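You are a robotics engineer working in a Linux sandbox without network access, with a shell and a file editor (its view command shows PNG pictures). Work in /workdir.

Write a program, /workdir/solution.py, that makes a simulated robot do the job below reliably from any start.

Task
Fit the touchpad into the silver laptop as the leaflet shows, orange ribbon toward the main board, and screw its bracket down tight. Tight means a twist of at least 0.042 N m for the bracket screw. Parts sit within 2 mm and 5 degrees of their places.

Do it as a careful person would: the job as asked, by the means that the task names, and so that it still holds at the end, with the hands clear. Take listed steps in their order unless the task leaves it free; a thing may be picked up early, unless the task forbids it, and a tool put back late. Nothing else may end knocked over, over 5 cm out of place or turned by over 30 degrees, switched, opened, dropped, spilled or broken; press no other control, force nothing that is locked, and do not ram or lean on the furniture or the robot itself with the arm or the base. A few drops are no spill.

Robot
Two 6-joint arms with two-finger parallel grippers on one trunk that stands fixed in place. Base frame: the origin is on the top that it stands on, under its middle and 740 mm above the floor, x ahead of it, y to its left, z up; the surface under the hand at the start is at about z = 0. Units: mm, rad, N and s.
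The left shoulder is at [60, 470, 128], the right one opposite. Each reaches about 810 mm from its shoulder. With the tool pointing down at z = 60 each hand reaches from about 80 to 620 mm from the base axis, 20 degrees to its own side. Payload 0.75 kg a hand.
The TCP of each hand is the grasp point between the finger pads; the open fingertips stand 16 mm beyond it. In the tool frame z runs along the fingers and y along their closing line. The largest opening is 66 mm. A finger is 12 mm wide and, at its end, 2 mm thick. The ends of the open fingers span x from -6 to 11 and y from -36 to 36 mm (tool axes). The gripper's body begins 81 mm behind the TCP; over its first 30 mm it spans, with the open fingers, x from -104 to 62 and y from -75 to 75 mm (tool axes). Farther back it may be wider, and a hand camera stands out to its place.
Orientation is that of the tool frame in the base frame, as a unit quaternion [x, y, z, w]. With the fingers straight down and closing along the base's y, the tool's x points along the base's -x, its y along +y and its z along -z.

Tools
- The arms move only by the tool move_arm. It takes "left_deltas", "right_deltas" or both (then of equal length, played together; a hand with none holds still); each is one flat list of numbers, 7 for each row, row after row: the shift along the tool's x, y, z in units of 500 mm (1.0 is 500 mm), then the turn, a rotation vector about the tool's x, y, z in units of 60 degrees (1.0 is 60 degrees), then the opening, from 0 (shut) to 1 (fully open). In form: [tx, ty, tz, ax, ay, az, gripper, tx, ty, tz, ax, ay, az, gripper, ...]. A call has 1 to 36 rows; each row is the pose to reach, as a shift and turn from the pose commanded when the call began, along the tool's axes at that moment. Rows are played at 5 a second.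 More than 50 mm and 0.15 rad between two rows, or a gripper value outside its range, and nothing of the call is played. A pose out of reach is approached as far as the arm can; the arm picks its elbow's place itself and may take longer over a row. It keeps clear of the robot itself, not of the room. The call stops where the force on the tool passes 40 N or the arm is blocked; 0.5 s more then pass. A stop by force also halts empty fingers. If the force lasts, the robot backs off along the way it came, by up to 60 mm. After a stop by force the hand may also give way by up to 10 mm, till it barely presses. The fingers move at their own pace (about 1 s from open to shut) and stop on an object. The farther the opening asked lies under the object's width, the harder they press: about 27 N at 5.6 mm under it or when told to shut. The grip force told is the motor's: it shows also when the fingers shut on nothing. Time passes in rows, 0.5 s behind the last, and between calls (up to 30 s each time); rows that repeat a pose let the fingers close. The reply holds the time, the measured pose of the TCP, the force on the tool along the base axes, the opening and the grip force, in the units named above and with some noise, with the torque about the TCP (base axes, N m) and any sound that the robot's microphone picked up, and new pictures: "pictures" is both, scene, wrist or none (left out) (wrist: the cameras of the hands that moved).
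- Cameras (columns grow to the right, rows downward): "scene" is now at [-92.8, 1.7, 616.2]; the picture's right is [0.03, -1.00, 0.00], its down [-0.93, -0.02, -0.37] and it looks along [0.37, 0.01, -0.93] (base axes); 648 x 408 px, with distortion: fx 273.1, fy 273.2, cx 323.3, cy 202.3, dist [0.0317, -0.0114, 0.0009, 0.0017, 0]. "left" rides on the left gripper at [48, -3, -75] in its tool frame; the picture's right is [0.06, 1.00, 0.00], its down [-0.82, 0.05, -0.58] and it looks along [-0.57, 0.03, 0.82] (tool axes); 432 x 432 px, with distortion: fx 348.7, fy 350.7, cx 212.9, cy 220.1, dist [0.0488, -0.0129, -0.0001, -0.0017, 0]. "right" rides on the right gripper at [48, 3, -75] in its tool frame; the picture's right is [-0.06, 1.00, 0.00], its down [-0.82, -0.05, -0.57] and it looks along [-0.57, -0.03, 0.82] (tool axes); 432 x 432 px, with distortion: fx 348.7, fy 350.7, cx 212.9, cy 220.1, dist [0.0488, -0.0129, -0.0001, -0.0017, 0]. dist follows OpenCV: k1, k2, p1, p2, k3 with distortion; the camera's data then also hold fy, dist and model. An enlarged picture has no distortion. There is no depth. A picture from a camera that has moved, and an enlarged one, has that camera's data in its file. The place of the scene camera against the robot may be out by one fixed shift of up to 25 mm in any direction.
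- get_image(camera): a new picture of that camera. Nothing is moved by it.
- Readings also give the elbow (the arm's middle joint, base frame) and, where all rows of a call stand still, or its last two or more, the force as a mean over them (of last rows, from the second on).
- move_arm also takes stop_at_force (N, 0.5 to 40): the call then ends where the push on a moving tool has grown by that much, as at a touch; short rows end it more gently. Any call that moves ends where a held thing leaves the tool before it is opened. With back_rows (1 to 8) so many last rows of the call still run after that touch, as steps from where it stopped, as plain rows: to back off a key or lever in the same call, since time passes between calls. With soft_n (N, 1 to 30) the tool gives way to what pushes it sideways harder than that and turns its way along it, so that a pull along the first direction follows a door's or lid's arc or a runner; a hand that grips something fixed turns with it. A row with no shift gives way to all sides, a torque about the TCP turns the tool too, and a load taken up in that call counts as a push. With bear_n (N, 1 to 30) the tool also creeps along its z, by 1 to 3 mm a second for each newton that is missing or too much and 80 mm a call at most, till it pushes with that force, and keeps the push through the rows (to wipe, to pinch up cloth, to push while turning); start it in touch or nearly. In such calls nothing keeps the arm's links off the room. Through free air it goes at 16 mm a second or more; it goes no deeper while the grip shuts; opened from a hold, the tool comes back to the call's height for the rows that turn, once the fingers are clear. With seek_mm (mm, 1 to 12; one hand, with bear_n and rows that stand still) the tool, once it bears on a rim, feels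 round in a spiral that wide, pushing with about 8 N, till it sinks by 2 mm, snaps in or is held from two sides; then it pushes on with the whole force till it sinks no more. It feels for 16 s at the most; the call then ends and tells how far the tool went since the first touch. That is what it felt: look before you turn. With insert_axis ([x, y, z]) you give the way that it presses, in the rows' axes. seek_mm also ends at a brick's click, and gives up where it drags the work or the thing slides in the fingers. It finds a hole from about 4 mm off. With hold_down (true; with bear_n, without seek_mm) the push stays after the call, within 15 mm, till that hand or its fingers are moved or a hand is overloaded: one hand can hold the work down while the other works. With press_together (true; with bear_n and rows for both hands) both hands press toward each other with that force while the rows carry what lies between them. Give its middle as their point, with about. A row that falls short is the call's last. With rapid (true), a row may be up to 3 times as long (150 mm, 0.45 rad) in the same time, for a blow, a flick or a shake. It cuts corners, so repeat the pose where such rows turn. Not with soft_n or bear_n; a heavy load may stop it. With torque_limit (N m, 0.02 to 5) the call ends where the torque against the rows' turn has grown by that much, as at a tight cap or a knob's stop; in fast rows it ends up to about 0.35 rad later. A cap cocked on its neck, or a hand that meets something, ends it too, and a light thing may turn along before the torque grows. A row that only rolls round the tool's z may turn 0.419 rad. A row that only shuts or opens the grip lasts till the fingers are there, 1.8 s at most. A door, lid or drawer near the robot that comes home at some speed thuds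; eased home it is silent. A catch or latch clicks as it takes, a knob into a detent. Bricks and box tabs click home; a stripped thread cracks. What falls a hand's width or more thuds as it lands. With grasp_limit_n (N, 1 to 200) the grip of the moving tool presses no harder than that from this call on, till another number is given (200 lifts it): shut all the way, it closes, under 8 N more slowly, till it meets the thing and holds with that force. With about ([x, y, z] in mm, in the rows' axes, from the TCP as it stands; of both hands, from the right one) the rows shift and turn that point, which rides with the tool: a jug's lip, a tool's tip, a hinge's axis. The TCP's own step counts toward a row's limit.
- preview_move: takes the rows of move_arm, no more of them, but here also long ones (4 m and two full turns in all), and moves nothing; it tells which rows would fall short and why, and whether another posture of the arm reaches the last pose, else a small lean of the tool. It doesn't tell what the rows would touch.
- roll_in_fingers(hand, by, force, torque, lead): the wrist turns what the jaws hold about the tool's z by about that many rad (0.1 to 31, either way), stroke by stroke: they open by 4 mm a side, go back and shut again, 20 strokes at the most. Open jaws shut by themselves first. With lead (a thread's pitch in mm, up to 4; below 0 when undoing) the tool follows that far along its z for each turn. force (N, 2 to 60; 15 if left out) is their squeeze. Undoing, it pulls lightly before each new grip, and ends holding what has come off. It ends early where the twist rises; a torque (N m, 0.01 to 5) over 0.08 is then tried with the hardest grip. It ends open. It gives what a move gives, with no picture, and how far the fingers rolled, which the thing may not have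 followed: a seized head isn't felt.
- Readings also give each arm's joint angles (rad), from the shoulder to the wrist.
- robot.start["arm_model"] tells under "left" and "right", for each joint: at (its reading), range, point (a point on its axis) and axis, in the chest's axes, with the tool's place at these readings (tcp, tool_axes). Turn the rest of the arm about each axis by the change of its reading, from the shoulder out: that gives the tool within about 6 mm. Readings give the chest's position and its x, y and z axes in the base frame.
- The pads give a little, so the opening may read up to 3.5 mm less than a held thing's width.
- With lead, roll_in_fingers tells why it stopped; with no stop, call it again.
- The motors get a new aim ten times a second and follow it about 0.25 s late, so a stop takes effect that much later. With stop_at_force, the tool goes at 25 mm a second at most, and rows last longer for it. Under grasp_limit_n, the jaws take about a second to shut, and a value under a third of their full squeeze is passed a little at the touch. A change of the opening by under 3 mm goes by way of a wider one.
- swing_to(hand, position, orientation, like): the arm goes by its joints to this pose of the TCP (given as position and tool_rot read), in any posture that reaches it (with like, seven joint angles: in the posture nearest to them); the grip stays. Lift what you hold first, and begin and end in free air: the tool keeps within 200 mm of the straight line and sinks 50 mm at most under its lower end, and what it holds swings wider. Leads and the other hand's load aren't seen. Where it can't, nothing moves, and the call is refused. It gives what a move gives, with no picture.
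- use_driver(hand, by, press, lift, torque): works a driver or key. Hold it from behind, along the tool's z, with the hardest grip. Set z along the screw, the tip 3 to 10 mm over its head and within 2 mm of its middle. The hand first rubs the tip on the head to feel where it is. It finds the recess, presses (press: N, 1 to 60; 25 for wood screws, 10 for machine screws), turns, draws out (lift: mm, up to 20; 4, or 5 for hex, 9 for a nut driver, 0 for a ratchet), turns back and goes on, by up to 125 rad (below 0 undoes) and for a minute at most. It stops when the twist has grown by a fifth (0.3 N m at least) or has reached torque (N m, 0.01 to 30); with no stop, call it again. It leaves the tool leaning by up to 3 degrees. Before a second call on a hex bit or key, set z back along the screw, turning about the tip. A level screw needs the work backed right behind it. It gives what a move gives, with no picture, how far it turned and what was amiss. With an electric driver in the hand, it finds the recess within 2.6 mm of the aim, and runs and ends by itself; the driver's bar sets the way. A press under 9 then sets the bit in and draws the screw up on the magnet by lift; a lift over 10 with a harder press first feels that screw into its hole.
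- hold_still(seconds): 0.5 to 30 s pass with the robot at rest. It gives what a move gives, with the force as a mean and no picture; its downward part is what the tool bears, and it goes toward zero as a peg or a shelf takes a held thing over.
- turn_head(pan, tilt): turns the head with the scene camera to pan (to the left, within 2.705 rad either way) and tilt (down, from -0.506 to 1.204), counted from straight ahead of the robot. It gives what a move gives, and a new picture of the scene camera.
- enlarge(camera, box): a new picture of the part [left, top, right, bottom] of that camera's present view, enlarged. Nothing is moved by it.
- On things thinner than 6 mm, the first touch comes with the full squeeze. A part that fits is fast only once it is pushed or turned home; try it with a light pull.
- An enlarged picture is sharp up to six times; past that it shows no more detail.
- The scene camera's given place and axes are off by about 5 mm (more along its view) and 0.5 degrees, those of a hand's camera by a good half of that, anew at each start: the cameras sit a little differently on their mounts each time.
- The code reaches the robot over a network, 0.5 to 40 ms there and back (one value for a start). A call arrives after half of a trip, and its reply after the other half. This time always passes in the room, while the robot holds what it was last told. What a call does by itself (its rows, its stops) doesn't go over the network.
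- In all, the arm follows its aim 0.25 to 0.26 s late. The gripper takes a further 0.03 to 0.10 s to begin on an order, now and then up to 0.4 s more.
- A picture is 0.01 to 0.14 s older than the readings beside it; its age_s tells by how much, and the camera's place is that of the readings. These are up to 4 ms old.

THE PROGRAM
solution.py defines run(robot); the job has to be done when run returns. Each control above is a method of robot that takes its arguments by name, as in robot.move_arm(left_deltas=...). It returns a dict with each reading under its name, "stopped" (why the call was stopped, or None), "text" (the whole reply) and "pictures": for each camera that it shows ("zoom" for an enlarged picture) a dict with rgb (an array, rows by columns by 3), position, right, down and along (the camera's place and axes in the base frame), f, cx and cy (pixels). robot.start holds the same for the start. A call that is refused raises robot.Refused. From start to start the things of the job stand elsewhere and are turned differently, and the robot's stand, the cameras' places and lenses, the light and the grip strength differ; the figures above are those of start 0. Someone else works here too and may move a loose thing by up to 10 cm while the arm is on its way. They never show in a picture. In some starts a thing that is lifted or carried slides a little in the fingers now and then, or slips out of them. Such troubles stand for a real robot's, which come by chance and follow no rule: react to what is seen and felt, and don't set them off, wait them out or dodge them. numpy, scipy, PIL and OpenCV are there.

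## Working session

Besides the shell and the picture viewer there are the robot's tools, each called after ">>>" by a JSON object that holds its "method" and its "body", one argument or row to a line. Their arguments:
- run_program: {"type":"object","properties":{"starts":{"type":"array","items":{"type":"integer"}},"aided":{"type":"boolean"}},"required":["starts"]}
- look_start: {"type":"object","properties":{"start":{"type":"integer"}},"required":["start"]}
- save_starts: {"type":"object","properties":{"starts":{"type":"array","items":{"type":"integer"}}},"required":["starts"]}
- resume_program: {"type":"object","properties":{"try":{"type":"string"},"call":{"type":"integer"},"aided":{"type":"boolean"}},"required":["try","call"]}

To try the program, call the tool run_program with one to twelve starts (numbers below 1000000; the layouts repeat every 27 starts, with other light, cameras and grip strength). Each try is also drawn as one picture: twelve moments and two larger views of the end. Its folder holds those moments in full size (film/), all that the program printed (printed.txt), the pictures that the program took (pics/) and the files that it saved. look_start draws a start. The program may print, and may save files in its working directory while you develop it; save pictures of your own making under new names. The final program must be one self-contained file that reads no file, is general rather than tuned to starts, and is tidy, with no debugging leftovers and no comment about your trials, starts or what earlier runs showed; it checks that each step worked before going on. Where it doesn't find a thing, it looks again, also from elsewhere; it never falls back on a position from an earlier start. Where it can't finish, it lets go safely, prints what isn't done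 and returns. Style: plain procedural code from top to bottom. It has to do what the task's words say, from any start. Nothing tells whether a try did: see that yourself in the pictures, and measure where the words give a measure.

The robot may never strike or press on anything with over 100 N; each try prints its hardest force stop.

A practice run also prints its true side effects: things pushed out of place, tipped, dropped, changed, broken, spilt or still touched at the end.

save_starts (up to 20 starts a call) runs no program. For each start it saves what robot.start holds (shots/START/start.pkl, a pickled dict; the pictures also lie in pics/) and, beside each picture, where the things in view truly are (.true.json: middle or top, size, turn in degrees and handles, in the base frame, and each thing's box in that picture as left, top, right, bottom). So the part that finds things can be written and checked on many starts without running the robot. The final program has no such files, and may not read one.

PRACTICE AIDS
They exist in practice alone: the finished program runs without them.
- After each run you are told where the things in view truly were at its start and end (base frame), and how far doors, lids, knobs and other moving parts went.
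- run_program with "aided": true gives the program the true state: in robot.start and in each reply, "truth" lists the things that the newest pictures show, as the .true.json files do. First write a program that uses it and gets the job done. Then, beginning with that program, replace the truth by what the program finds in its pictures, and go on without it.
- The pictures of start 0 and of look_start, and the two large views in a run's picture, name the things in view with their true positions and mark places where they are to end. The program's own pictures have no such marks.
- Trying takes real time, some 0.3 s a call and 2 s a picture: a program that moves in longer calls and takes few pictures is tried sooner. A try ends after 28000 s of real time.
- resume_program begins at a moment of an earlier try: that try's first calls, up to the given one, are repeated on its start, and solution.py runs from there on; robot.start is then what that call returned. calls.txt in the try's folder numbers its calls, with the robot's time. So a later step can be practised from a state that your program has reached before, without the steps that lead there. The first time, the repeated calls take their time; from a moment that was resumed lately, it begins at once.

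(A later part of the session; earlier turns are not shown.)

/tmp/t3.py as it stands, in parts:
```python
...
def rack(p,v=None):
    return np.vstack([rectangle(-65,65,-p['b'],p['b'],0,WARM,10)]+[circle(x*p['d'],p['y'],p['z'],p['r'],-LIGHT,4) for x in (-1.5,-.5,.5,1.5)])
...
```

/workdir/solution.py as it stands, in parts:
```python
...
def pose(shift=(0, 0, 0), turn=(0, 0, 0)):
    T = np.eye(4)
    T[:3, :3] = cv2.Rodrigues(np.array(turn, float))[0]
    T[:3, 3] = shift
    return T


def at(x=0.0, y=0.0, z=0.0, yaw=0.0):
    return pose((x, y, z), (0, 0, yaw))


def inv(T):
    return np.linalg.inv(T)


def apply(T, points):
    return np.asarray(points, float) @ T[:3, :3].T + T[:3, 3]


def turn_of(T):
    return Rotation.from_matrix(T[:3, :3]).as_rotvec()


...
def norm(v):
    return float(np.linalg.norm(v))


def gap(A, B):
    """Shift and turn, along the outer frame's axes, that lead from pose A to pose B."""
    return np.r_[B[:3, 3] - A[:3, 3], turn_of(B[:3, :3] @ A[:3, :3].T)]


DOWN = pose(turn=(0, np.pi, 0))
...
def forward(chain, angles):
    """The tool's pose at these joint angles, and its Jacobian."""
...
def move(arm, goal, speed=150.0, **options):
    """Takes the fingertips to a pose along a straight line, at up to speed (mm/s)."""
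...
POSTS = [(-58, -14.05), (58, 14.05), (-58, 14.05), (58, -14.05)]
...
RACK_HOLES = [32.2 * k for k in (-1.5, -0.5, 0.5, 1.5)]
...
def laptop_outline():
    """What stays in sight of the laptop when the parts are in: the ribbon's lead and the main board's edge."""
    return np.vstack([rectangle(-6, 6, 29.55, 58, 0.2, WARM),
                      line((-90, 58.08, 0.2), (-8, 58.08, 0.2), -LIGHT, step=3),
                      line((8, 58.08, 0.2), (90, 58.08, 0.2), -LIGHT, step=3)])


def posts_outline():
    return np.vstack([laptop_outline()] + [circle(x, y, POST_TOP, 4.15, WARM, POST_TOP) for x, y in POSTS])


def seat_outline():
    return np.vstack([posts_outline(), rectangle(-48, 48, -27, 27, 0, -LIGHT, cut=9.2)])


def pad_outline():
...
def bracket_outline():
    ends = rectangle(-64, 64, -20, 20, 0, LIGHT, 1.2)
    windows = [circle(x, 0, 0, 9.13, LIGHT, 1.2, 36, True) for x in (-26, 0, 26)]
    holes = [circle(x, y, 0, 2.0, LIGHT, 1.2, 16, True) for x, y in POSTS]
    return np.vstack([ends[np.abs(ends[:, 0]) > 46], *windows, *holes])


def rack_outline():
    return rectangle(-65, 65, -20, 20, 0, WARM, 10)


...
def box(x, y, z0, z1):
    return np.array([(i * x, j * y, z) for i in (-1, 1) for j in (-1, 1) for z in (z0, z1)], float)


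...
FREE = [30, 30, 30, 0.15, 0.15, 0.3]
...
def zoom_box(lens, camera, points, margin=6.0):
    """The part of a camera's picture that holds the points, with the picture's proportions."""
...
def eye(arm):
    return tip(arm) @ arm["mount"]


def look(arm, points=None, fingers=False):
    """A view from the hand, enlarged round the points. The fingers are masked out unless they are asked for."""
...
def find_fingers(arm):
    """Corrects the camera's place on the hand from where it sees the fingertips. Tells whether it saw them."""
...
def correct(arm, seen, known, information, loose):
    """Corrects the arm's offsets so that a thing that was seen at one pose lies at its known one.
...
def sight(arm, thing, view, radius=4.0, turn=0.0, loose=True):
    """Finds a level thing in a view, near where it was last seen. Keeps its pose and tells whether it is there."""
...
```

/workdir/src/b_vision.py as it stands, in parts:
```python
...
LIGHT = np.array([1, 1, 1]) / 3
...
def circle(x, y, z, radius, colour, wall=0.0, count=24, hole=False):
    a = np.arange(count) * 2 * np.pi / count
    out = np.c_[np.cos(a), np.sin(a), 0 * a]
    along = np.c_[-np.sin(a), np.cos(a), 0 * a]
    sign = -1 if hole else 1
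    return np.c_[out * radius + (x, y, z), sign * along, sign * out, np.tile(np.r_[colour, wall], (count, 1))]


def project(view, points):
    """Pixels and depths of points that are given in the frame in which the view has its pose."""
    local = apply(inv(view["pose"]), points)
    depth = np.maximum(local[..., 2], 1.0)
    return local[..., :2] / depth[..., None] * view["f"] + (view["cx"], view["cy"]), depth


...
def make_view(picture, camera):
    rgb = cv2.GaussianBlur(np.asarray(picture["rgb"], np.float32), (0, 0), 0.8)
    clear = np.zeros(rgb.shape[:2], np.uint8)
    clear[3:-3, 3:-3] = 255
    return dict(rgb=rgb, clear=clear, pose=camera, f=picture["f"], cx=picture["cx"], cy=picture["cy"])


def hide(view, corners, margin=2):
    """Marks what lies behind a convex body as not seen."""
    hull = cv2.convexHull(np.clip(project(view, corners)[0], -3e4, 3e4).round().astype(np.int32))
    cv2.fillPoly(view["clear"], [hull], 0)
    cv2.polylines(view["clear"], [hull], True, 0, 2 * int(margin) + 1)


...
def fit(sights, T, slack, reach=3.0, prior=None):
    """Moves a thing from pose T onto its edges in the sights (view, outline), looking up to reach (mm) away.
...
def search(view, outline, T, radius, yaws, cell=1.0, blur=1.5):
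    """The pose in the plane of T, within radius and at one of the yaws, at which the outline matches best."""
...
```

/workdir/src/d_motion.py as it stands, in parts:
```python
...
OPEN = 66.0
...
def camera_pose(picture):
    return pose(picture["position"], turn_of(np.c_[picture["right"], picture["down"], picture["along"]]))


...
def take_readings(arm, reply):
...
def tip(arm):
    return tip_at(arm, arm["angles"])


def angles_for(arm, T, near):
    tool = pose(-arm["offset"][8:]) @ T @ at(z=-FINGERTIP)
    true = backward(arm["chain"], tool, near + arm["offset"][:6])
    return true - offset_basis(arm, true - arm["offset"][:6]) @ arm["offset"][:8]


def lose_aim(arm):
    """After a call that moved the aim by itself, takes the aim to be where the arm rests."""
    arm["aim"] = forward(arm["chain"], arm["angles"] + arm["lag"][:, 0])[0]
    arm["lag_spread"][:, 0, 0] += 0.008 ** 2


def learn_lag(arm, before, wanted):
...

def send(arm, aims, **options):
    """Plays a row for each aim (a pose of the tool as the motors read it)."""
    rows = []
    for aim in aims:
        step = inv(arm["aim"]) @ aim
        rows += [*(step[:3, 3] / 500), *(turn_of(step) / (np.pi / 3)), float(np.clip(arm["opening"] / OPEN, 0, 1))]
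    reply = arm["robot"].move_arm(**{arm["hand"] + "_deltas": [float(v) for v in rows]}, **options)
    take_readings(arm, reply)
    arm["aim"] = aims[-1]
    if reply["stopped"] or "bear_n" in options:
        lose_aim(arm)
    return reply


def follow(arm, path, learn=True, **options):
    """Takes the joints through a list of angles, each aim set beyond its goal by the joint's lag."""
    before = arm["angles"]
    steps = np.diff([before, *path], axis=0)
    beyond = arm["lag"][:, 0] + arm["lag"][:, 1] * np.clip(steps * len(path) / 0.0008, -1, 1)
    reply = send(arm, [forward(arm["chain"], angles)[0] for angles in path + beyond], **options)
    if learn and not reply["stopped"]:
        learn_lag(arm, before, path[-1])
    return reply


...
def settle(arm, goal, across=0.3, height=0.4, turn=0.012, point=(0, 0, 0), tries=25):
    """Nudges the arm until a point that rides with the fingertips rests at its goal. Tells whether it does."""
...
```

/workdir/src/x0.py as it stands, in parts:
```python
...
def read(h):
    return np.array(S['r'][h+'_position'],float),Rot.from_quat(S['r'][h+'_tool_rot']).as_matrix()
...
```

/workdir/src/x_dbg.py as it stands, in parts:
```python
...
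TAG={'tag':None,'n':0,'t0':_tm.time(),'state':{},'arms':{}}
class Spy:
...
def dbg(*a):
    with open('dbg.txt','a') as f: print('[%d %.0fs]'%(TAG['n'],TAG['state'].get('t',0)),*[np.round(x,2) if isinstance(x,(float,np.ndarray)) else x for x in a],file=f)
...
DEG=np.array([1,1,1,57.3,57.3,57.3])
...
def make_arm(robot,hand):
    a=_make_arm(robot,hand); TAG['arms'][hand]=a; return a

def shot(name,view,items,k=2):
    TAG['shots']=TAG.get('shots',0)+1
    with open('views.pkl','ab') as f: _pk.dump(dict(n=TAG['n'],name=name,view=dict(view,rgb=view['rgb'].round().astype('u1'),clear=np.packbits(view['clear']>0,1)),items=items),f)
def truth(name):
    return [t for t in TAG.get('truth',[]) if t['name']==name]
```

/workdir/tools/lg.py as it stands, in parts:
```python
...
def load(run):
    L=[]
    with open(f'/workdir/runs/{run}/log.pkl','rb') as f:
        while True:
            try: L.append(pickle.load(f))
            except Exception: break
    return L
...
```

View /tmp/a.png

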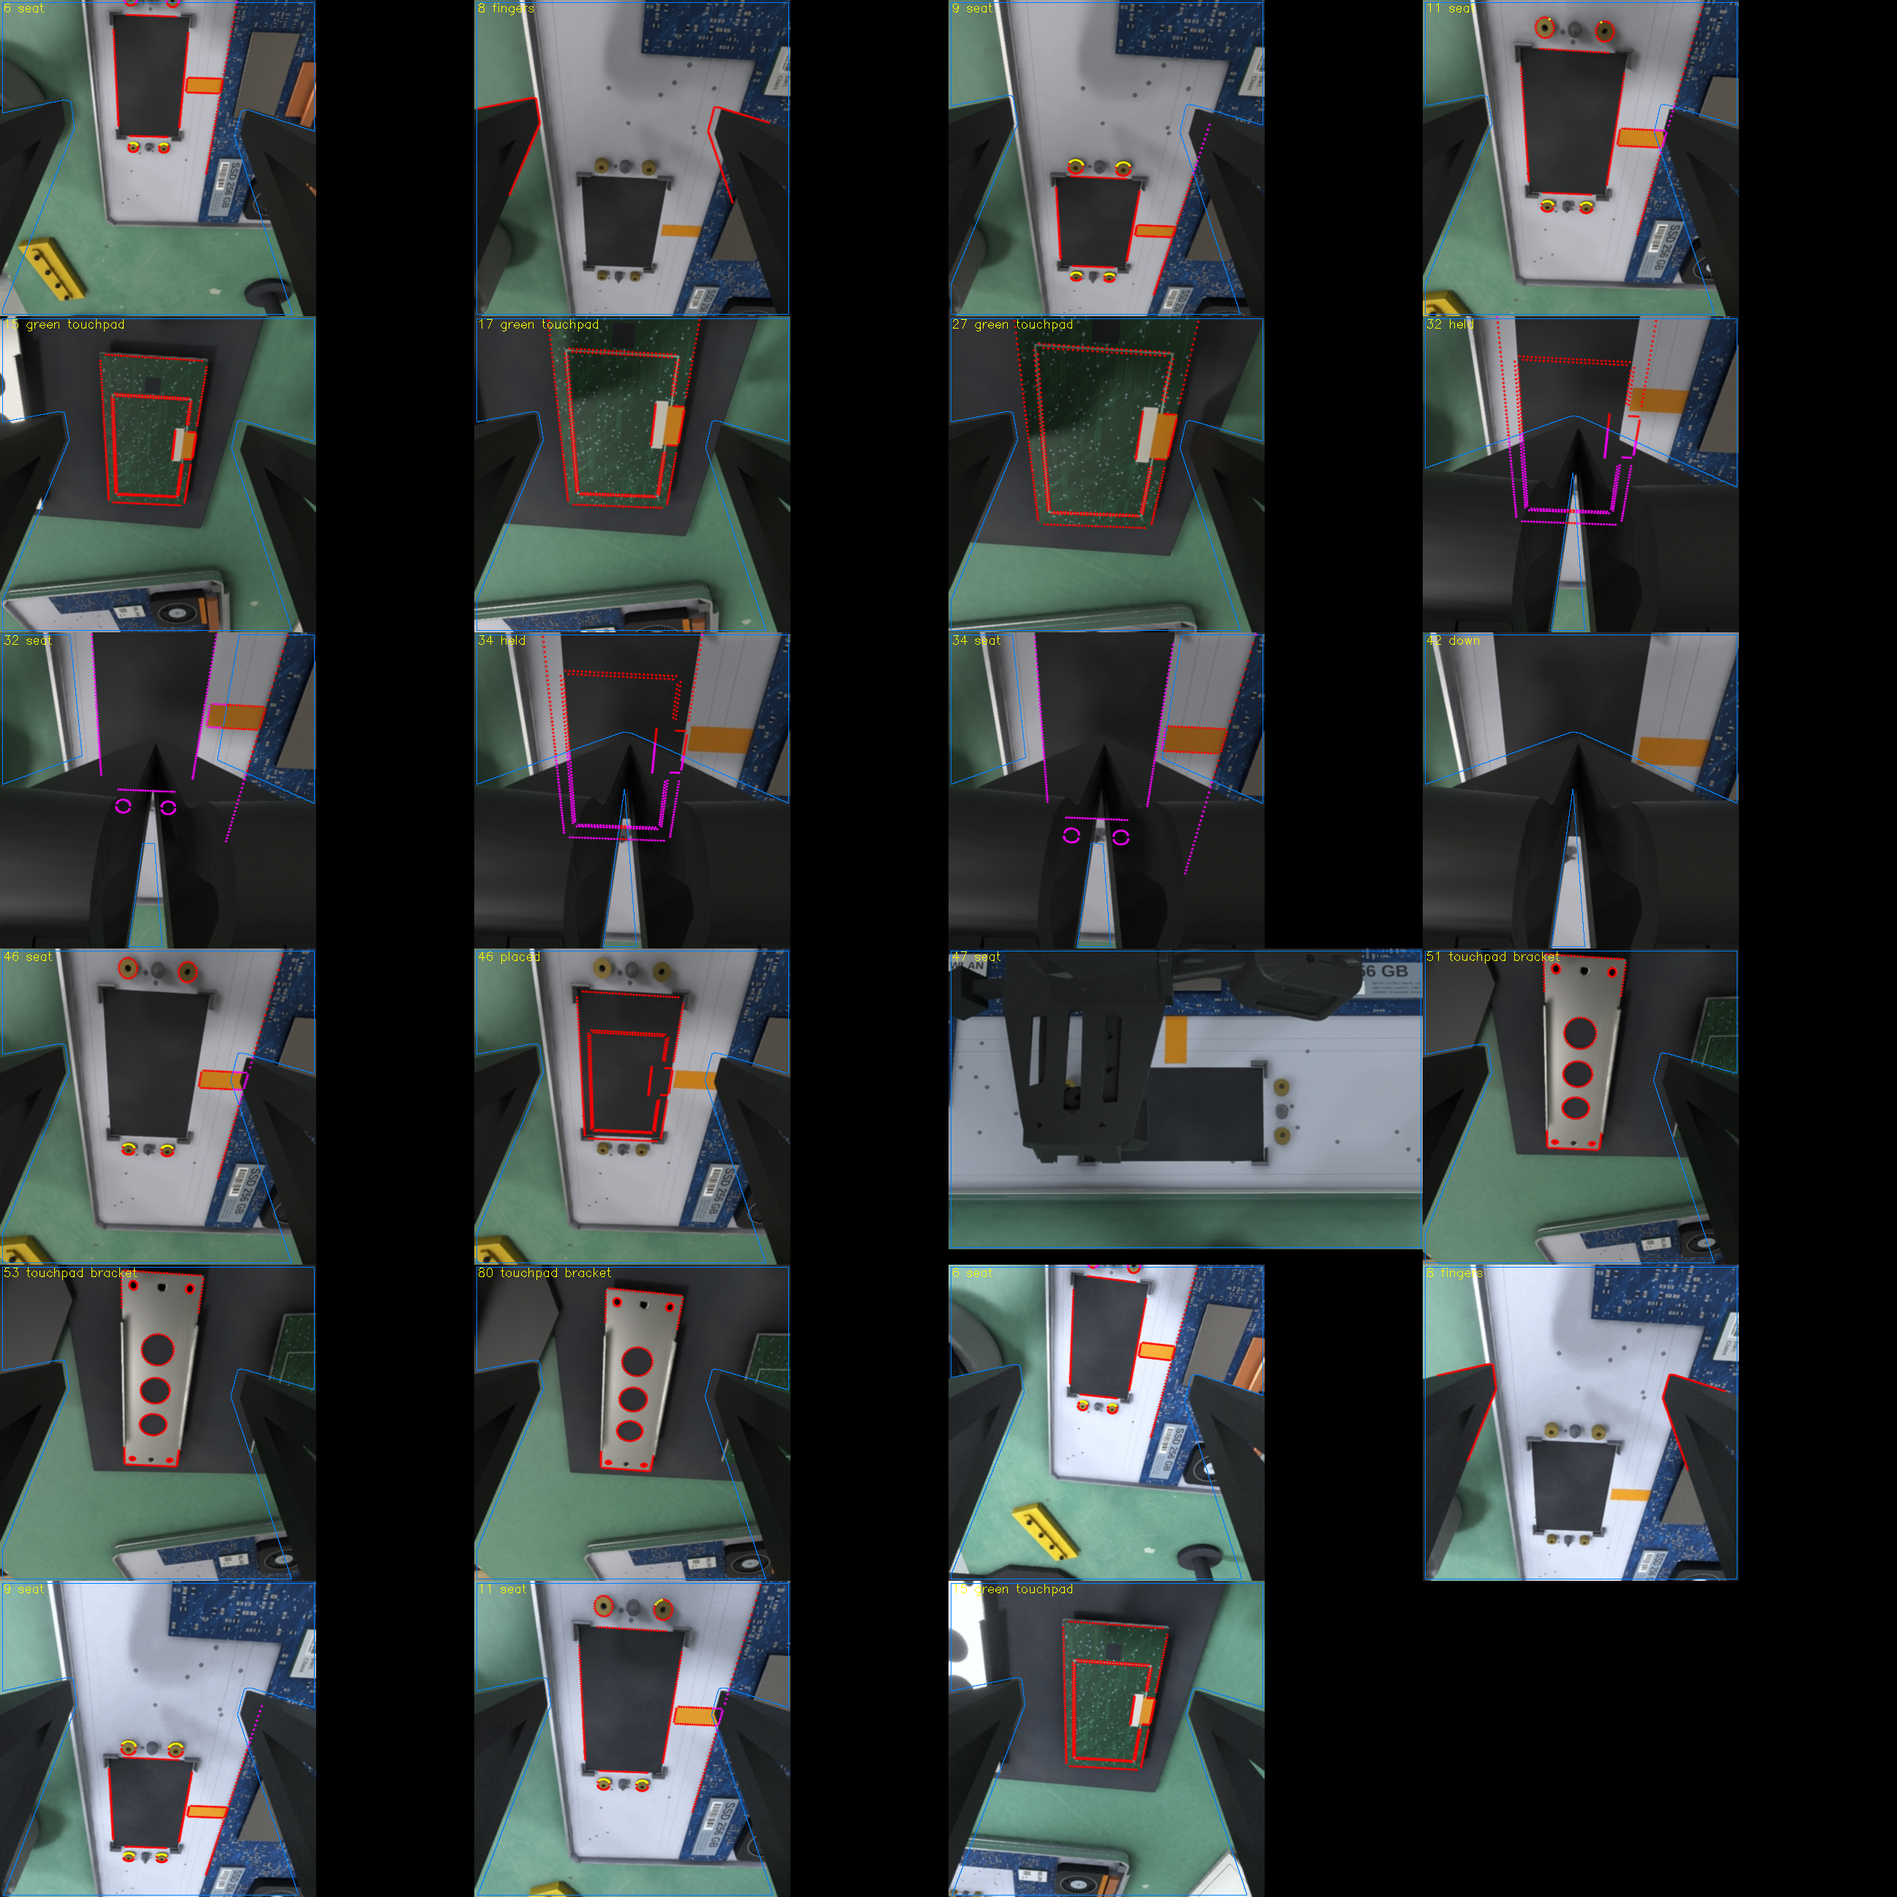

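```bash
cd /workdir; cat >> tools/vz.py <<'E'
import re
def notes(l):
    return [x for x in l.get('text','').split('\n') if not re.match(r'(t:|left_|right_|chest|head pan|left joints allow|right joints allow)',x) and x.strip()]
E
python3 - <<'E'
from tools.vz import *
for r in ('011_start0','011_start3'):
    L=load(r); last=None
    for l in L[1:]:
        if l['what']!='move_arm': continue
        n=notes(l)
        if (n and not 57<l['n']<80) or l['n'] in(48,49,50): print(l['n'],l['left_position'],np.round(l['left_joint angles'],2),l['left_wrist_force'],n,l['stopped'])
    print([k for k in l])
E
```

```text
48 [140.6, 59.7, 119.0] [ 1.38  0.24  0.    1.62 -0.    1.27 -0.17] [0.4, -0.8, -4.7] [] None
49 [198.6, 395.0, 113.2] [ 0.48 -0.65  0.    2.52  0.02  1.24 -1.39] [3.4, -3.4, 1.8] [] None
50 [198.7, 396.7, 87.2] [ 0.48 -0.59  0.    2.58  0.01  1.14 -1.39] [0.5, 0.1, 3.1] ["left hand out of reach, approached as far as the arm can: row 2 (row 2: the arm would meet the robot's body; short by 4.0 mm and 0.0 rad)"] None
52 [198.6, 396.8, 86.9] [ 0.48 -0.59  0.    2.58  0.01  1.14 -1.39] [-1.4, 0.2, 4.1] ["left hand out of reach, approached as far as the arm can: row 1 (row 1: the arm would meet the robot's body; short by 13.0 mm and 0.0 rad)"] None
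54 [199.5, 405.8, 92.8] [ 0.42 -0.6   0.    2.57  0.01  1.18 -1.41] [-0.4, 0.4, 4.4] ["left hand out of reach, approached as far as the arm can: row 8 (row 8: the arm would meet the robot's body; short by 7.0 mm and 0.0 rad)"] None
55 [199.4, 405.9, 92.7] [ 0.42 -0.6   0.    2.57  0.01  1.18 -1.41] [1.3, 0.6, 2.8] ["left hand out of reach, approached as far as the arm can: row 1 (row 1: the arm would meet the robot's body; short by 24.0 mm and 0.035 rad)"] None
56 [199.3, 405.9, 92.6] [ 0.42 -0.6   0.    2.57  0.01  1.18 -1.41] [0.0, 0.3, 3.8] ["left hand out of reach, approached as far as the arm can: row 1 (row 1: the arm would meet the robot's body; short by 23.0 mm and 0.035 rad)"] None
57 [199.2, 405.9, 92.5] [ 0.42 -0.6   0.    2.57  0.01  1.18 -1.41] [0.1, 1.3, 2.5] ["left hand out of reach, approached as far as the arm can: row 1 (row 1: the arm would meet the robot's body; short by 11.0 mm and 0.0 rad)"] None
['stopped', 'text', 't', 'left_position', 'left_tool_rot', 'left_wrist_force', 'left_mean force', 'left_moment', 'left_gripper_width', 'left_gripper_force', 'left_joint angles', 'left_elbow', 'right_position', 'right_tool_rot', 'right_wrist_force', 'right_mean force', 'right_moment', 'right_gripper_width', 'right_gripper_force', 'right_joint angles', 'right_elbow', "left joints allow a turn about the tool's z of", 'chest position', 'chest axes', 'head pan, tilt', 'truth', 'pictures', 'what', 'kw', 'tag', 'state', 'n', 'arms', 'real']
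48 [139.9, 59.2, 112.6] [ 1.39  0.25  0.    1.63 -0.03  1.26 -0.22] [0.0, -1.0, -4.7] [] None
49 [177.3, 389.4, 110.1] [ 0.62 -0.71  0.    2.57 -0.02  1.26 -1.  ] [3.3, -2.5, 0.9] [] None
50 [177.4, 389.3, 102.8] [ 0.62 -0.69  0.    2.58 -0.02  1.23 -1.  ] [0.7, -0.3, 2.9] ["left hand out of reach, approached as far as the arm can: row 1 (row 1: the arm would meet the robot's body; short by 9.0 mm and 0.0 rad)"] None
52 [175.2, 384.9, 100.6] [ 0.66 -0.68  0.    2.58 -0.02  1.23 -0.96] [-1.3, 1.9, 1.4] ["left hand out of reach, approached as far as the arm can: row 2 (row 2: the arm would meet the robot's body; short by 20.0 mm and 0.0 rad)"] None
54 [172.1, 385.7, 102.4] [ 0.66 -0.69  0.    2.58 -0.01  1.24 -0.96] [0.8, 0.5, 3.7] ["left hand out of reach, approached as far as the arm can: row 12 (row 12: the arm would meet the robot's body; short by 8.0 mm and 0.0 rad)"] None
55 [172.1, 385.5, 102.1] [ 0.66 -0.69  0.    2.58 -0.01  1.24 -0.96] [0.3, 1.1, 2.5] ["left hand out of reach, approached as far as the arm can: row 1 (row 1: the arm would meet the robot's body; short by 20.0 mm and 0.017 rad)"] None
56 [172.1, 385.5, 102.0] [ 0.66 -0.69  0.    2.58 -0.01  1.24 -0.96] [0.7, 0.4, 3.5] ["left hand out of reach, approached as far as the arm can: row 1 (row 1: the arm would meet the robot's body; short by 15.0 mm and 0.017 rad)"] None
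57 [172.0, 385.6, 101.9] [ 0.66 -0.69  0.    2.58 -0.01  1.24 -0.96] [0.0, 0.7, 3.1] ["left hand out of reach, approached as far as the arm can: row 1 (row 1: the arm would meet the robot's body; short by 10.0 mm and 0.0 rad)"] None
83 [134.4, 287.9, 20.8] [ 1.18 -0.26  0.    2.62  0.01  0.76 -0.47] [-1.8, 1.1, 1.7] ['stops so far: 1, the hardest at 73 N', 'stopped in row 9 (left hand): the force on the tool passed its limit at 73 N (the readings are from after the stop); the commanded pose is now the measured one'] stopped in row 9 (left hand): the force on the tool passed its limit at 73 N (the readings are from after the stop); the commanded pose is now the measured one
84 [134.5, 287.6, 20.6] [ 1.18 -0.26  0.    2.62  0.01  0.76 -0.47] [-0.4, 2.4, 5.0] ['stops so far: 2, the hardest at 73 N', 'stopped in row 3 (left hand): the force on the tool passed its limit at 46 N (the readings are from after the stop); the commanded pose is now the measured one'] stopped in row 3 (left hand): the force on the tool passed its limit at 46 N (the readings are from after the stop); the commanded pose is now the measured one
86 [133.7, 287.1, 20.7] [ 1.18 -0.26  0.    2.62  0.02  0.76 -0.47] [-0.7, 1.5, 5.6] ['stops so far: 3, the hardest at 73 N', 'stopped in row 4 (left hand): the force on the tool passed its limit at 47 N (the readings are from after the stop); the commanded pose is now the measured one'] stopped in row 4 (left hand): the force on the tool passed its limit at 47 N (the readings are from after the stop); the commanded pose is now the measured one
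['stopped', 'text', '1.02 times; it has an f, cx and cy of its own', 'truth', 'pictures', 'what', 'kw', 'tag', 'state', 'n', 'arms', 'real']
```

View /workdir/runs/011_start3/film.png

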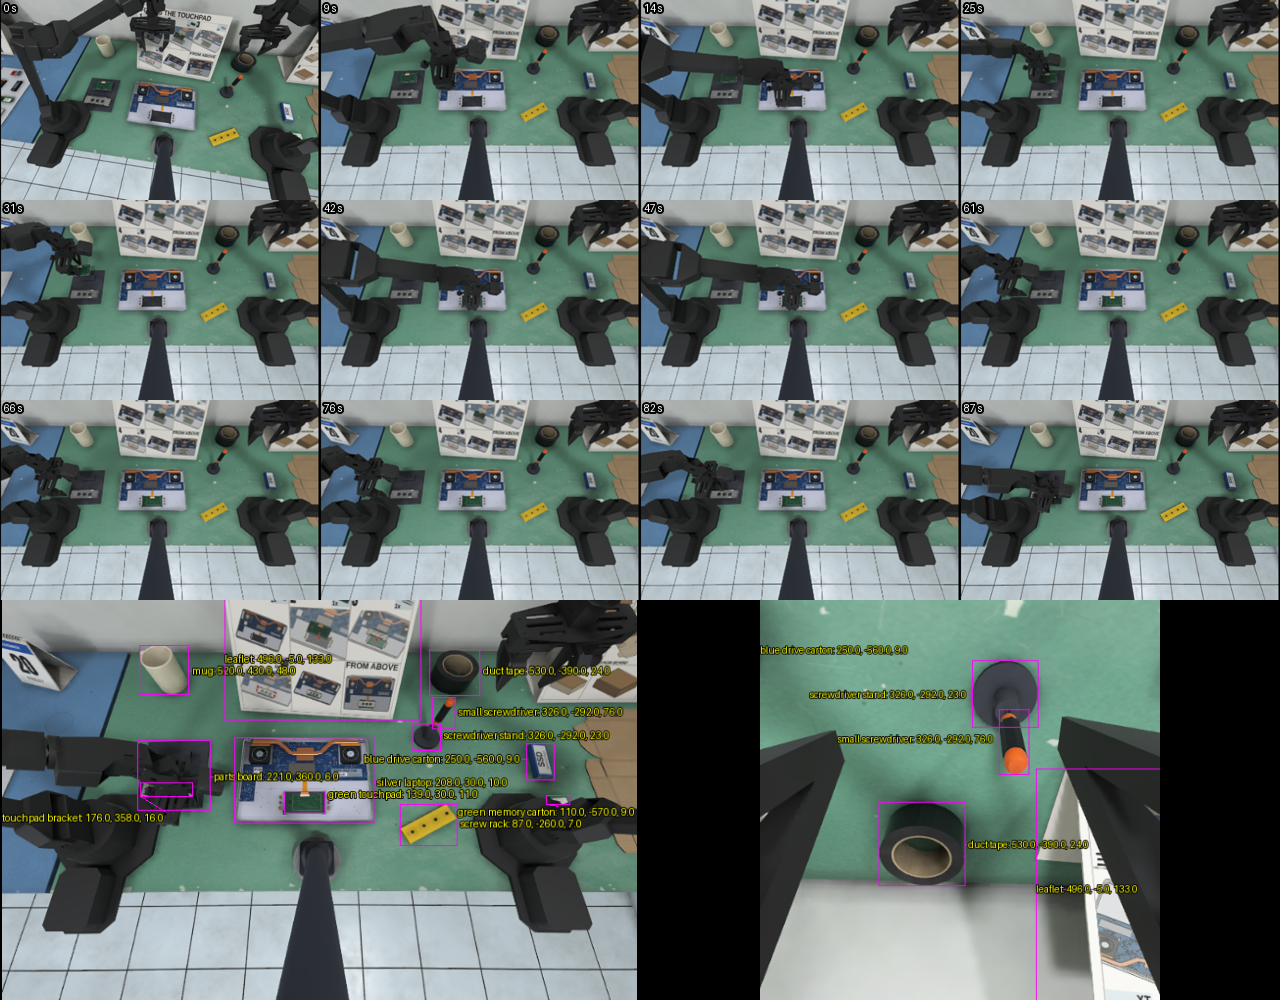

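```bash
cd /workdir; cp solution.py /tmp/exp11.py; cat src/[a-w]_*.py src/x_dbg.py - > solution.py <<'E'

def rows_for(arm,aims,op):
    rows=[]
    for aim in aims:
        step = inv(arm["aim"]) @ aim
        rows += [*(step[:3, 3] / 500), *(turn_of(step) / (np.pi / 3)), op/66]
    return {arm['hand']+'_deltas':[float(v) for v in rows]}
def run(robot):
    robot=Spy(robot)
    A,B=make_arm(robot,'left'),make_arm(robot,'right')
    move(B,at(250,-330,260)@DOWN)
    move(A,at(200,230,200,-np.pi/2)@DOWN)
    for op in (66,20):
      for az in (-40,-90):
        for rel in (-60,-30,0,30,60,90):
            if op==20 and az==-40: continue
            for lean in (0,15):
                a=np.radians(az)
                P=[at(60+r*np.cos(a),470+r*np.sin(a),14,a+np.radians(rel))@DOWN@pose(turn=(0,np.radians(lean),0))@at(z=-15) for r in range(250,95,-10)]
                TAG['tag']=(op,az,rel,lean)
                t=_tm.time(); r=robot.preview_move(**rows_for(A,P,op)); dbg(TAG['tag'],_tm.time()-t,r['text'][:230].replace('\n','|'))
    dbg(r)
E
```

```text
(no output)
```

>>> {"method": "run_program", "body": {
  "starts": [0],
  "aided": true
}}

```text
start 0: the program ran to its end; ended at 8 s after 38 calls; force stops 0; side effects: none; picture: runs/012_start0/film.png
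truly, at the start (base frame, mm): green touchpad middle [277.0, 342.0, 14.0], turned -103.0 degrees; touchpad bracket middle [190.0, 367.0, 16.0], turned -108.0 degrees; leaflet middle [497.0, 49.0, 133.0], turned -97.0 degrees; small screwdriver middle [325.0, -286.0, 76.0], turned -85.0 degrees; silver laptop middle [208.0, 30.0, 10.0], turned -90.0 degrees; screwdriver stand middle [324.0, -285.0, 23.0], turned -85.0 degrees; parts board middle [234.0, 354.0, 6.0], turned -106.0 degrees; duct tape middle [530.0, -390.0, 24.0], turned -90.0 degrees; screw rack middle [14.0, -237.0, 7.0], turned -77.0 degrees; mug middle [520.0, 430.0, 48.0], turned 60.0 degrees
truly, at the end (base frame, mm): green touchpad middle [277.0, 342.0, 14.0], turned -103.0 degrees; touchpad bracket middle [190.0, 367.0, 16.0], turned -108.0 degrees; small screwdriver middle [325.0, -286.0, 76.0], turned -85.0 degrees; parts board middle [234.0, 354.0, 6.0], turned -106.0 degrees; screwdriver stand middle [324.0, -285.0, 23.0], turned -85.0 degrees; silver laptop middle [208.0, 30.0, 10.0], turned -90.0 degrees; blue drive carton middle [250.0, -560.0, 9.0], turned -95.0 degrees; leaflet middle [497.0, 49.0, 133.0], turned -97.0 degrees; screw rack middle [14.0, -237.0, 7.0], turned -77.0 degrees; green memory carton middle [110.0, -570.0, 9.0], turned -86.0 degrees; duct tape middle [530.0, -390.0, 24.0], turned -90.0 degrees; mug middle [520.0, 430.0, 48.0], turned 60.0 degrees
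```

```bash
cd /workdir; head -3 runs/012_start0/dbg.txt; tail -n 1 runs/012_start0/dbg.txt | cut -c1-2500
```

```text
[3 8s] (66, -40, -60, 0) 1.14 left hand would fall short: row 9, 10, 11, 12, 13, 14, 15, 16 (row 9: the arm would meet the robot's body; short by 10.0 mm and 0.0 rad; no clear posture reaches the last pose from here)
[4 8s] (66, -40, -60, 15) 0.33 left hand would fall short: row 10, 11, 12, 13, 14, 15, 16 (row 10: the arm would meet the robot's body; short by 7.0 mm and 0.0 rad; no clear posture reaches the last pose from here)
[5 8s] (66, -40, -30, 0) 0.28 left hand would fall short: row 11, 12, 13, 14, 15, 16 (row 11: the arm would meet the robot's body; short by 5.0 mm and 0.0 rad; no clear posture reaches the last pose from here)
[38 8s] {'stopped': None, 'text': "left hand would fall short: row 10, 11, 12, 13, 14, 15, 16 (row 10: the arm would meet the robot's body; short by 8.0 mm and 0.0 rad; no clear posture reaches the last pose from here)", 'left hand would fall short': "row 10, 11, 12, 13, 14, 15, 16 (row 10: the arm would meet the robot's body; short by 8.0 mm and 0.0 rad; no clear posture reaches the last pose from here)", 'truth': [{'name': 'green touchpad', 'centre': [277.0, 342.0, 14.0], 'size': [96.0, 54.0, 4.0], 'yaw': -103.0, 'tilt': 0, 'foot_top_z': [12.0, 16.0]}, {'name': 'touchpad bracket', 'centre': [190.0, 367.0, 16.0], 'size': [128.0, 40.0, 8.0], 'yaw': -108.0, 'tilt': 0, 'foot_top_z': [12.0, 20.0]}, {'name': 'small screwdriver', 'centre': [325.0, -286.0, 76.0], 'size': [19.0, 19.0, 136.0], 'yaw': -85.0, 'tilt': 1, 'foot_top_z': [8.0, 144.0]}, {'name': 'parts board', 'centre': [234.0, 354.0, 6.0], 'size': [160.0, 190.0, 12.0], 'yaw': -106.0, 'tilt': 0, 'foot_top_z': [0.0, 12.0]}, {'name': 'screwdriver stand', 'centre': [324.0,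 -285.0, 23.0], 'size': [68.0, 66.0, 46.0], 'yaw': -85.0, 'tilt': 0, 'foot_top_z': [0.0, 46.0]}, {'name': 'silver laptop', 'centre': [208.0, 30.0, 10.0], 'size': [325.0, 231.0, 19.0], 'yaw': -90.0, 'tilt': 0, 'foot_top_z': [0.0, 19.0]}, {'name': 'blue drive carton', 'centre': [250.0, -560.0, 9.0], 'size': [36.0, 92.0, 18.0], 'yaw': -95.0, 'tilt': 0, 'foot_top_z': [0.0, 18.0]}, {'name': 'leaflet', 'centre': [497.0, 49.0, 133.0], 'size': [420.0, 193.0, 265.0], 'yaw': -97.0, 'tilt': 0, 'foot_top_z': [0.0, 265.0]}, {'name': 'screw rack', 'centre': [14.0, -237.0, 7.0], 'size': [130.0, 40.0, 13.0], 'yaw': -77.0, 'tilt': 0, 'foot_top_z': [0.0, 13.0]}, {'name': 'green memory carton', 'centre': [110.0, -570.0, 9.0], 'size': [40.0, 84.0, 18.0], 'yaw': -86.0, 'tilt': 0, 'foot_top_z': [0.0, 18.0]}, {'name': 'duct tape', 'centre': [530.0, -390.0, 24.0], 'size': [115.0, 115.0, 48.0], 'yaw': -90.0, 'tilt': 0, 'foot_top_z': [0.0, 48.0]}, {'name': 'mug', 'centre': [520.0, 430.0, 48.0], 'size': [116.0, 78.0, 95.0], 'yaw': 60.0, 'tilt': 0, 'foot_top_z': [0.0, 95.0], 'handles': [[547.0, 476.0, 56.0]]}], 'pictures': {}}
```

```bash
cd /workdir; python3 - <<'E'
from tools.vz import *
for l in load('012_start0'):
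    if l['what']=='preview_move':
        m=re.search(r'\(row (\d+): (.*?); short by ([\d.]+)',l['text'])
        print(l['tag'],(260-10*int(m[1])+float(m[3]),m[2][-14:]) if m else l['text'][:80],end='\n' if l['tag'][3] else '   ')
E
```

```text
(66, -40, -60, 0) (180.0, "e robot's body")   (66, -40, -60, 15) (167.0, "e robot's body")
(66, -40, -30, 0) (155.0, "e robot's body")   (66, -40, -30, 15) (134.0, "e robot's body")
(66, -40, 0, 0) (134.0, "e robot's body")   (66, -40, 0, 15) (117.0, "e robot's body")
(66, -40, 30, 0) (162.0, "e robot's body")   (66, -40, 30, 15) (141.0, "e robot's body")
(66, -40, 60, 0) (180.0, "e robot's body")   (66, -40, 60, 15) (170.0, "e robot's body")
(66, -40, 90, 0) (174.0, "e robot's body")   (66, -40, 90, 15) (175.0, "e robot's body")
(66, -90, -60, 0) (174.0, "e robot's body")   (66, -90, -60, 15) (165.0, "e robot's body")
(66, -90, -30, 0) (160.0, "e robot's body")   (66, -90, -30, 15) (142.0, "e robot's body")
(66, -90, 0, 0) (134.0, "e robot's body")   (66, -90, 0, 15) (117.0, "e robot's body")
(66, -90, 30, 0) (149.0, "e robot's body")   (66, -90, 30, 15) (133.0, "e robot's body")
(66, -90, 60, 0) (170.0, "e robot's body")   (66, -90, 60, 15) (153.0, "e robot's body")
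(66, -90, 90, 0) (170.0, "e robot's body")   (66, -90, 90, 15) (168.0, "e robot's body")
(20, -90, -60, 0) (174.0, "e robot's body")   (20, -90, -60, 15) (165.0, "e robot's body")
(20, -90, -30, 0) (160.0, "e robot's body")   (20, -90, -30, 15) (142.0, "e robot's body")
(20, -90, 0, 0) (134.0, "e robot's body")   (20, -90, 0, 15) (117.0, "e robot's body")
(20, -90, 30, 0) (149.0, "e robot's body")   (20, -90, 30, 15) (133.0, "e robot's body")
(20, -90, 60, 0) (170.0, "e robot's body")   (20, -90, 60, 15) (153.0, "e robot's body")
(20, -90, 90, 0) (170.0, "e robot's body")   (20, -90, 90, 15) (168.0, "e robot's body")
```

```bash
cd /workdir; python3 - <<'E'
s=open('/workdir/src/d_motion.py').read()
a=s.index('def send('); b=s.index('def follow(')
s=s[:a]+'''def rows_for(arm, aims):
    """A row for each aim (a pose of the tool as the motors read it)."""
    rows = []
    for aim in aims:
        step = inv(arm["aim"]) @ aim
        rows += [*(step[:3, 3] / 500), *(turn_of(step) / (np.pi / 3)), np.clip(arm["opening"] / OPEN, 0, 1)]
    return {arm["hand"] + "_deltas": [float(v) for v in rows]}


def send(arm, aims, **options):
    """Plays the aims. Tells whether all were played in full."""
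    reply = arm["robot"].move_arm(**rows_for(arm, aims), **options)
    take_readings(arm, reply)
    whole = not reply["stopped"] and "out of reach" not in reply["text"]
    arm["aim"] = aims[-1]
    if not whole or "bear_n" in options:
        lose_aim(arm)
    return whole


def reaches(arm, poses):
    """Tells whether the fingertips can go through the poses, with some room toward the arm's own shoulder."""
    aims, angles = [], arm["angles"]
    for T in poses:
        inward = np.r_[arm["chain"]["points"][0, :2] - T[:2, 3], 0]
        for room in (0, 6):
            angles = angles_for(arm, pose(room * inward / norm(inward)) @ T, angles)
            aims.append(forward(arm["chain"], angles)[0])
    return "would fall short" not in arm["robot"].preview_move(**rows_for(arm, aims))["text"]


'''+s[b:]
s=s.replace('''    reply = send(arm, [forward(arm["chain"], angles)[0] for angles in path + beyond], **options)
    if learn and not reply["stopped"]:
        learn_lag(arm, before, path[-1])
    return reply''','''    whole = send(arm, [forward(arm["chain"], angles)[0] for angles in path + beyond], **options)
    if learn and whole:
        learn_lag(arm, before, path[-1])
    return whole''')
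s=s.replace('''    arm["aim"] = forward(arm["chain"], arm["angles"] + arm["lag"][:, 0])[0]
''','''    lag = 0 if "now the measured one" in arm["reply"]["text"] else arm["lag"][:, 0]
    arm["aim"] = forward(arm["chain"], arm["angles"] + lag)[0]
''')
open('/workdir/src/d_motion.py','w').write(s)
s=open('/workdir/src/b_vision.py').read()
s=s.replace('''def project(''','''def moved(outline, T):
    turned = [outline[:, k:k + 3] @ T[:3, :3].T for k in (3, 6)]
    return np.hstack([apply(T, outline[:, :3]), *turned, outline[:, 9:]])


def project(''')
open('/workdir/src/b_vision.py','w').write(s)
E
cat > src/x_exp.py <<'E'
import re
def notes(l):
    return [x for x in l.get('text','').split('\n') if not re.match(r'(t:|left_|right_|chest|head pan|left joints allow|right joints allow)',x) and x.strip()]
def grip(arm,opening,rows=1,**o):
    arm['opening']=opening; send(arm,[arm['aim']]*rows,**o); r=arm['reply']; dbg('grip',opening,arm['width'],r[arm['hand']+'_gripper_force'],notes(r),arm['force']); return r
def over(T,x=0,y=0,z=0,yaw=0,lean=0): return T@at(x,y,z,yaw)@DOWN@pose(turn=(0,lean,0))
def where(arm,T): return gap(np.eye(4),inv(T)@tip(arm))*DEG
def scene(robot,pts,name):
    p=TAG['head']; r=robot.enlarge(camera='scene',box=zoom_box(p,camera_pose(p),pts))['pictures']['zoom']
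    v=make_view(r,camera_pose(r)); shot(name,v,[]); return v
def thing(n,o,z):
    t=truth(n)[0]; return dict(name=n,outline=o,z=z,pose=at(*t['centre'][:2],z,np.radians(t['yaw'])))
def calib(A,seat):
    s=1 if A['hand']=='right' else -1; yaw=np.pi*(s>0)
    move(A,over(seat['pose'],60*s,0,200,yaw)); move(A,over(seat['pose'],20*s,0,120,yaw))
    assert sight(A,seat,look(A),45,.2,False)
    A['opening']=58
    move(A,over(seat['pose'],105*s,8,17,yaw))
    assert find_fingers(A)
    A['offset_spread']+=np.diag(np.square([.003]*8+[4]*3))
    sight(A,seat,look(A),8,0,False); A['opening']=66
    move(A,over(seat['pose'],30*s,0,50,yaw)); sight(A,seat,look(A),4,0,False)
def parts(robot,A,seat,pad,br):
    for part,depth,w,zf,half in ((pad,3.0,54,4,(48,27)),(br,-2.5,40,5.75,(64,20))):
        for sh,lean in ((3.7,0),(14,0),(24,0),(14,.2),(24,.2),(30,.35)):
            if reaches(A,[over(part['pose'],sh,0,z,0,lean) for z in (80,40,-depth)]): break
        else: raise Exception('reach')
        dbg('shift',sh,lean)
        move(A,over(seat['pose'],-30,0,90)); assert move(A,over(part['pose'],sh,0,80,0,lean))
        assert sight(A,part,look(A),20,.1)
        assert move(A,over(part['pose'],sh,0,20,0,lean)); assert sight(A,part,look(A))
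        g=over(part['pose'],sh,0,-depth,0,lean); move(A,g,30); dbg(settle(A,g,.6,.4),where(A,g),A['force'])
        sight(A,part,look(A))
        grip(A,0); dbg(where(A,g)); assert A['width']>30
        held=inv(tip(A))@part['pose']
        move(A,at(z=70)@g,80)
        move(A,seat['pose']@at(z=80)@inv(held))
        for h in (12,):
            move(A,seat['pose']@at(z=zf+h)@inv(held),80)
            v=look(A); T,sh,_=fit([(v,part['outline'])],tip(A)@held,[5,5,5,.1,.1,.1],3); shot('held',v,[(part['outline'],T)])
            dbg('held',sh,gap(tip(A)@held,T)*DEG); held=inv(tip(A))@T; assert sh>.6
            hide(v,apply(T,box(*half,-4,8 if part is br else 0)),3)
            T,sh,I=fit([(v,seat['outline'])],seat['pose'],[20,20,.3,.003,.003,.01],3); dbg('seat',sh,gap(seat['pose'],T)*DEG); shot('seat',v,[(seat['outline'],T)])
            correct(A,T,seat['pose'],I,False)
        g=seat['pose']@at(z=zf)@inv(held)
        dbg(settle(A,at(z=8)@g,.4,1),where(A,g),A['force'])
        for h in (3,0,-1):
            move(A,at(z=h)@g,10); dbg('lower',h,where(A,g),A['force'],notes(A['reply']))
        v=look(A); shot('down',v,[])
        grip(A,w+8,2)
        move(A,at(z=25)@g,40); A['opening']=66
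        seat['outline']=posts_outline() if part is pad else laptop_outline()
        move(A,over(seat['pose'],-30,0,50)); v=look(A)
        S,sh,_=fit([(v,seat['outline'])],seat['pose'],[20,20,.5,.003,.003,.01],3); dbg('seat',sh,gap(seat['pose'],S)*DEG)
        T,sh,_=fit([(v,part['outline'])],seat['pose']@at(z=zf),FREE,3); dbg('placed',sh,gap(np.eye(4),inv(S)@T)*DEG); shot('placed',v,[(part['outline'],T),(seat['outline'],S)])
        seat['outline']=np.vstack([seat['outline'],moved(part['outline'],at(z=zf))]) if part is br else seat['outline']
    move(A,over(seat['pose'],-60,0,160)); move(A,at(200,260,200,-np.pi/2)@DOWN)
def begin(robot):
    A,B=make_arm(robot,'left'),make_arm(robot,'right')
    TAG['head']=robot.turn_head(pan=0,tilt=1.2)['pictures']['scene']
    T=dict(pad=thing('green touchpad',pad_outline(),16),br=thing('touchpad bracket',bracket_outline(),13.2),drv=thing('small screwdriver',None,144),rack=thing('screw rack',rack_outline(),10))
    T['seat']=dict(name='seat',outline=seat_outline(),z=9.3,pose=at(140,30,9.3,-np.pi/2))
    move(B,at(200,-260,260,np.pi/2)@DOWN)
    calib(A,T['seat']); parts(robot,A,T['seat'],T['pad'],T['br'])
    scene(robot,apply(T['seat']['pose'],box(70,40,0,0)),'seat')
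    calib(B,T['seat'])
    return A,B,T
E
cat > build.sh <<'E'
#!/bin/bash
cd /workdir; cat src/[a-w]_*.py src/x_dbg.py src/x_exp.py - > solution.py
E
chmod +x build.sh; ./build.sh <<'E'
def run(robot):
    robot=Spy(robot)
    A,B,T=begin(robot); seat,rack=T['seat'],T['rack']
    x,y=POSTS[1]; hole=seat['pose']@at(x,y,5.75)
    move(B,over(hole,35,0,15,np.pi)); v=look(B,apply(hole,box(8,8,0,0))); shot('hole',v,[(seat['outline'],seat['pose'])])
    v=look(B,apply(hole@at(y=-14),box(22,22,0,0))); shot('hole',v,[(seat['outline'],seat['pose'])])
    rack['outline']=np.vstack([rack_outline()]+[circle(x,0,7.67,3.24,-LIGHT,4) for x in RACK_HOLES])
    move(B,over(hole,35,0,90,np.pi)); assert move(B,over(rack['pose'],0,0,90,np.pi)); assert sight(B,rack,look(B),20,.1)
    B['opening']=16
    sc=lambda:rack['pose']@at(RACK_HOLES[0],0,7.67)
    head=circle(0,0,0,3.24,-LIGHT,4,48)
    for h in (25,6,-3.3):
        g=over(sc(),0.3,0,h,np.pi); assert move(B,g,100 if h>20 else 30)
        if h<0: dbg(settle(B,g),where(B,g))
        v=look(B,apply(sc(),box(12,12,0,0))); H,sh,_=fit([(v,head)],sc(),[5,5,.1,.001,.001,.001],2); shot('head',v,[(head,H)]); dbg('head',sh,gap(np.eye(4),inv(sc())@H)[:3],truth('bracket screw'))
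        rack['pose']=pose(gap(sc(),H)[:3])@rack['pose']
    g=over(sc(),0.3,0,-3.3,np.pi); dbg(settle(B,g),where(B,g))
    grip(B,0); dbg(where(B,g))
    held=inv(tip(B))@sc()
    near=lambda n:shot(n,look(B,apply(tip(B),box(12,12,0,0))),[(head,tip(B)@held)])
    near('gripped'); move(B,at(z=12)@g,20); near('lifted'); dbg(B['width'],notes(B['reply']),truth('bracket screw'))
    move(B,at(z=80)@g); move(B,over(hole,0,0,80,np.pi)); move(B,over(hole,0,0,10,np.pi)); near('over')
    held[1,3]=0; dbg('held',held[:3,3],truth('bracket screw'))
    move(A,over(hole,-140,0,60,0,-.8)); side=lambda n:shot(n,look(A,apply(hole,box(12,12,0,12))),[])
    side('side')
    G=lambda h:over(hole,held[0,3],0,h+7.67+held[2,3],np.pi)
    dbg(settle(B,G(1.5)),where(B,G(0))); side('above')
    for h in (0,-1.5,-3):
        move(B,G(h),5); dbg(h,where(B,G(0)),B['force'],truth('bracket screw')); side('h%g'%h)
    near('in')
    for i in range(2):
        r=robot.roll_in_fingers(hand='right',by=8,force=10,torque=0.03,lead=0.5); take_readings(B,r); lose_aim(B); B['opening']=B['width']
        dbg('roll',notes(r),where(B,G(0)),B['force'],B['width']); side('rolled'); near('rolled'); dbg(truth('bracket screw'))
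    move(B,at(z=30)@tip(B),40); side('left'); dbg(truth('bracket screw'))
    move(B,over(hole,35,0,15,np.pi)); v=look(B,apply(hole,box(8,8,0,0))); shot('hole',v,[(seat['outline'],seat['pose'])])
E
```

```text
(no output)
```

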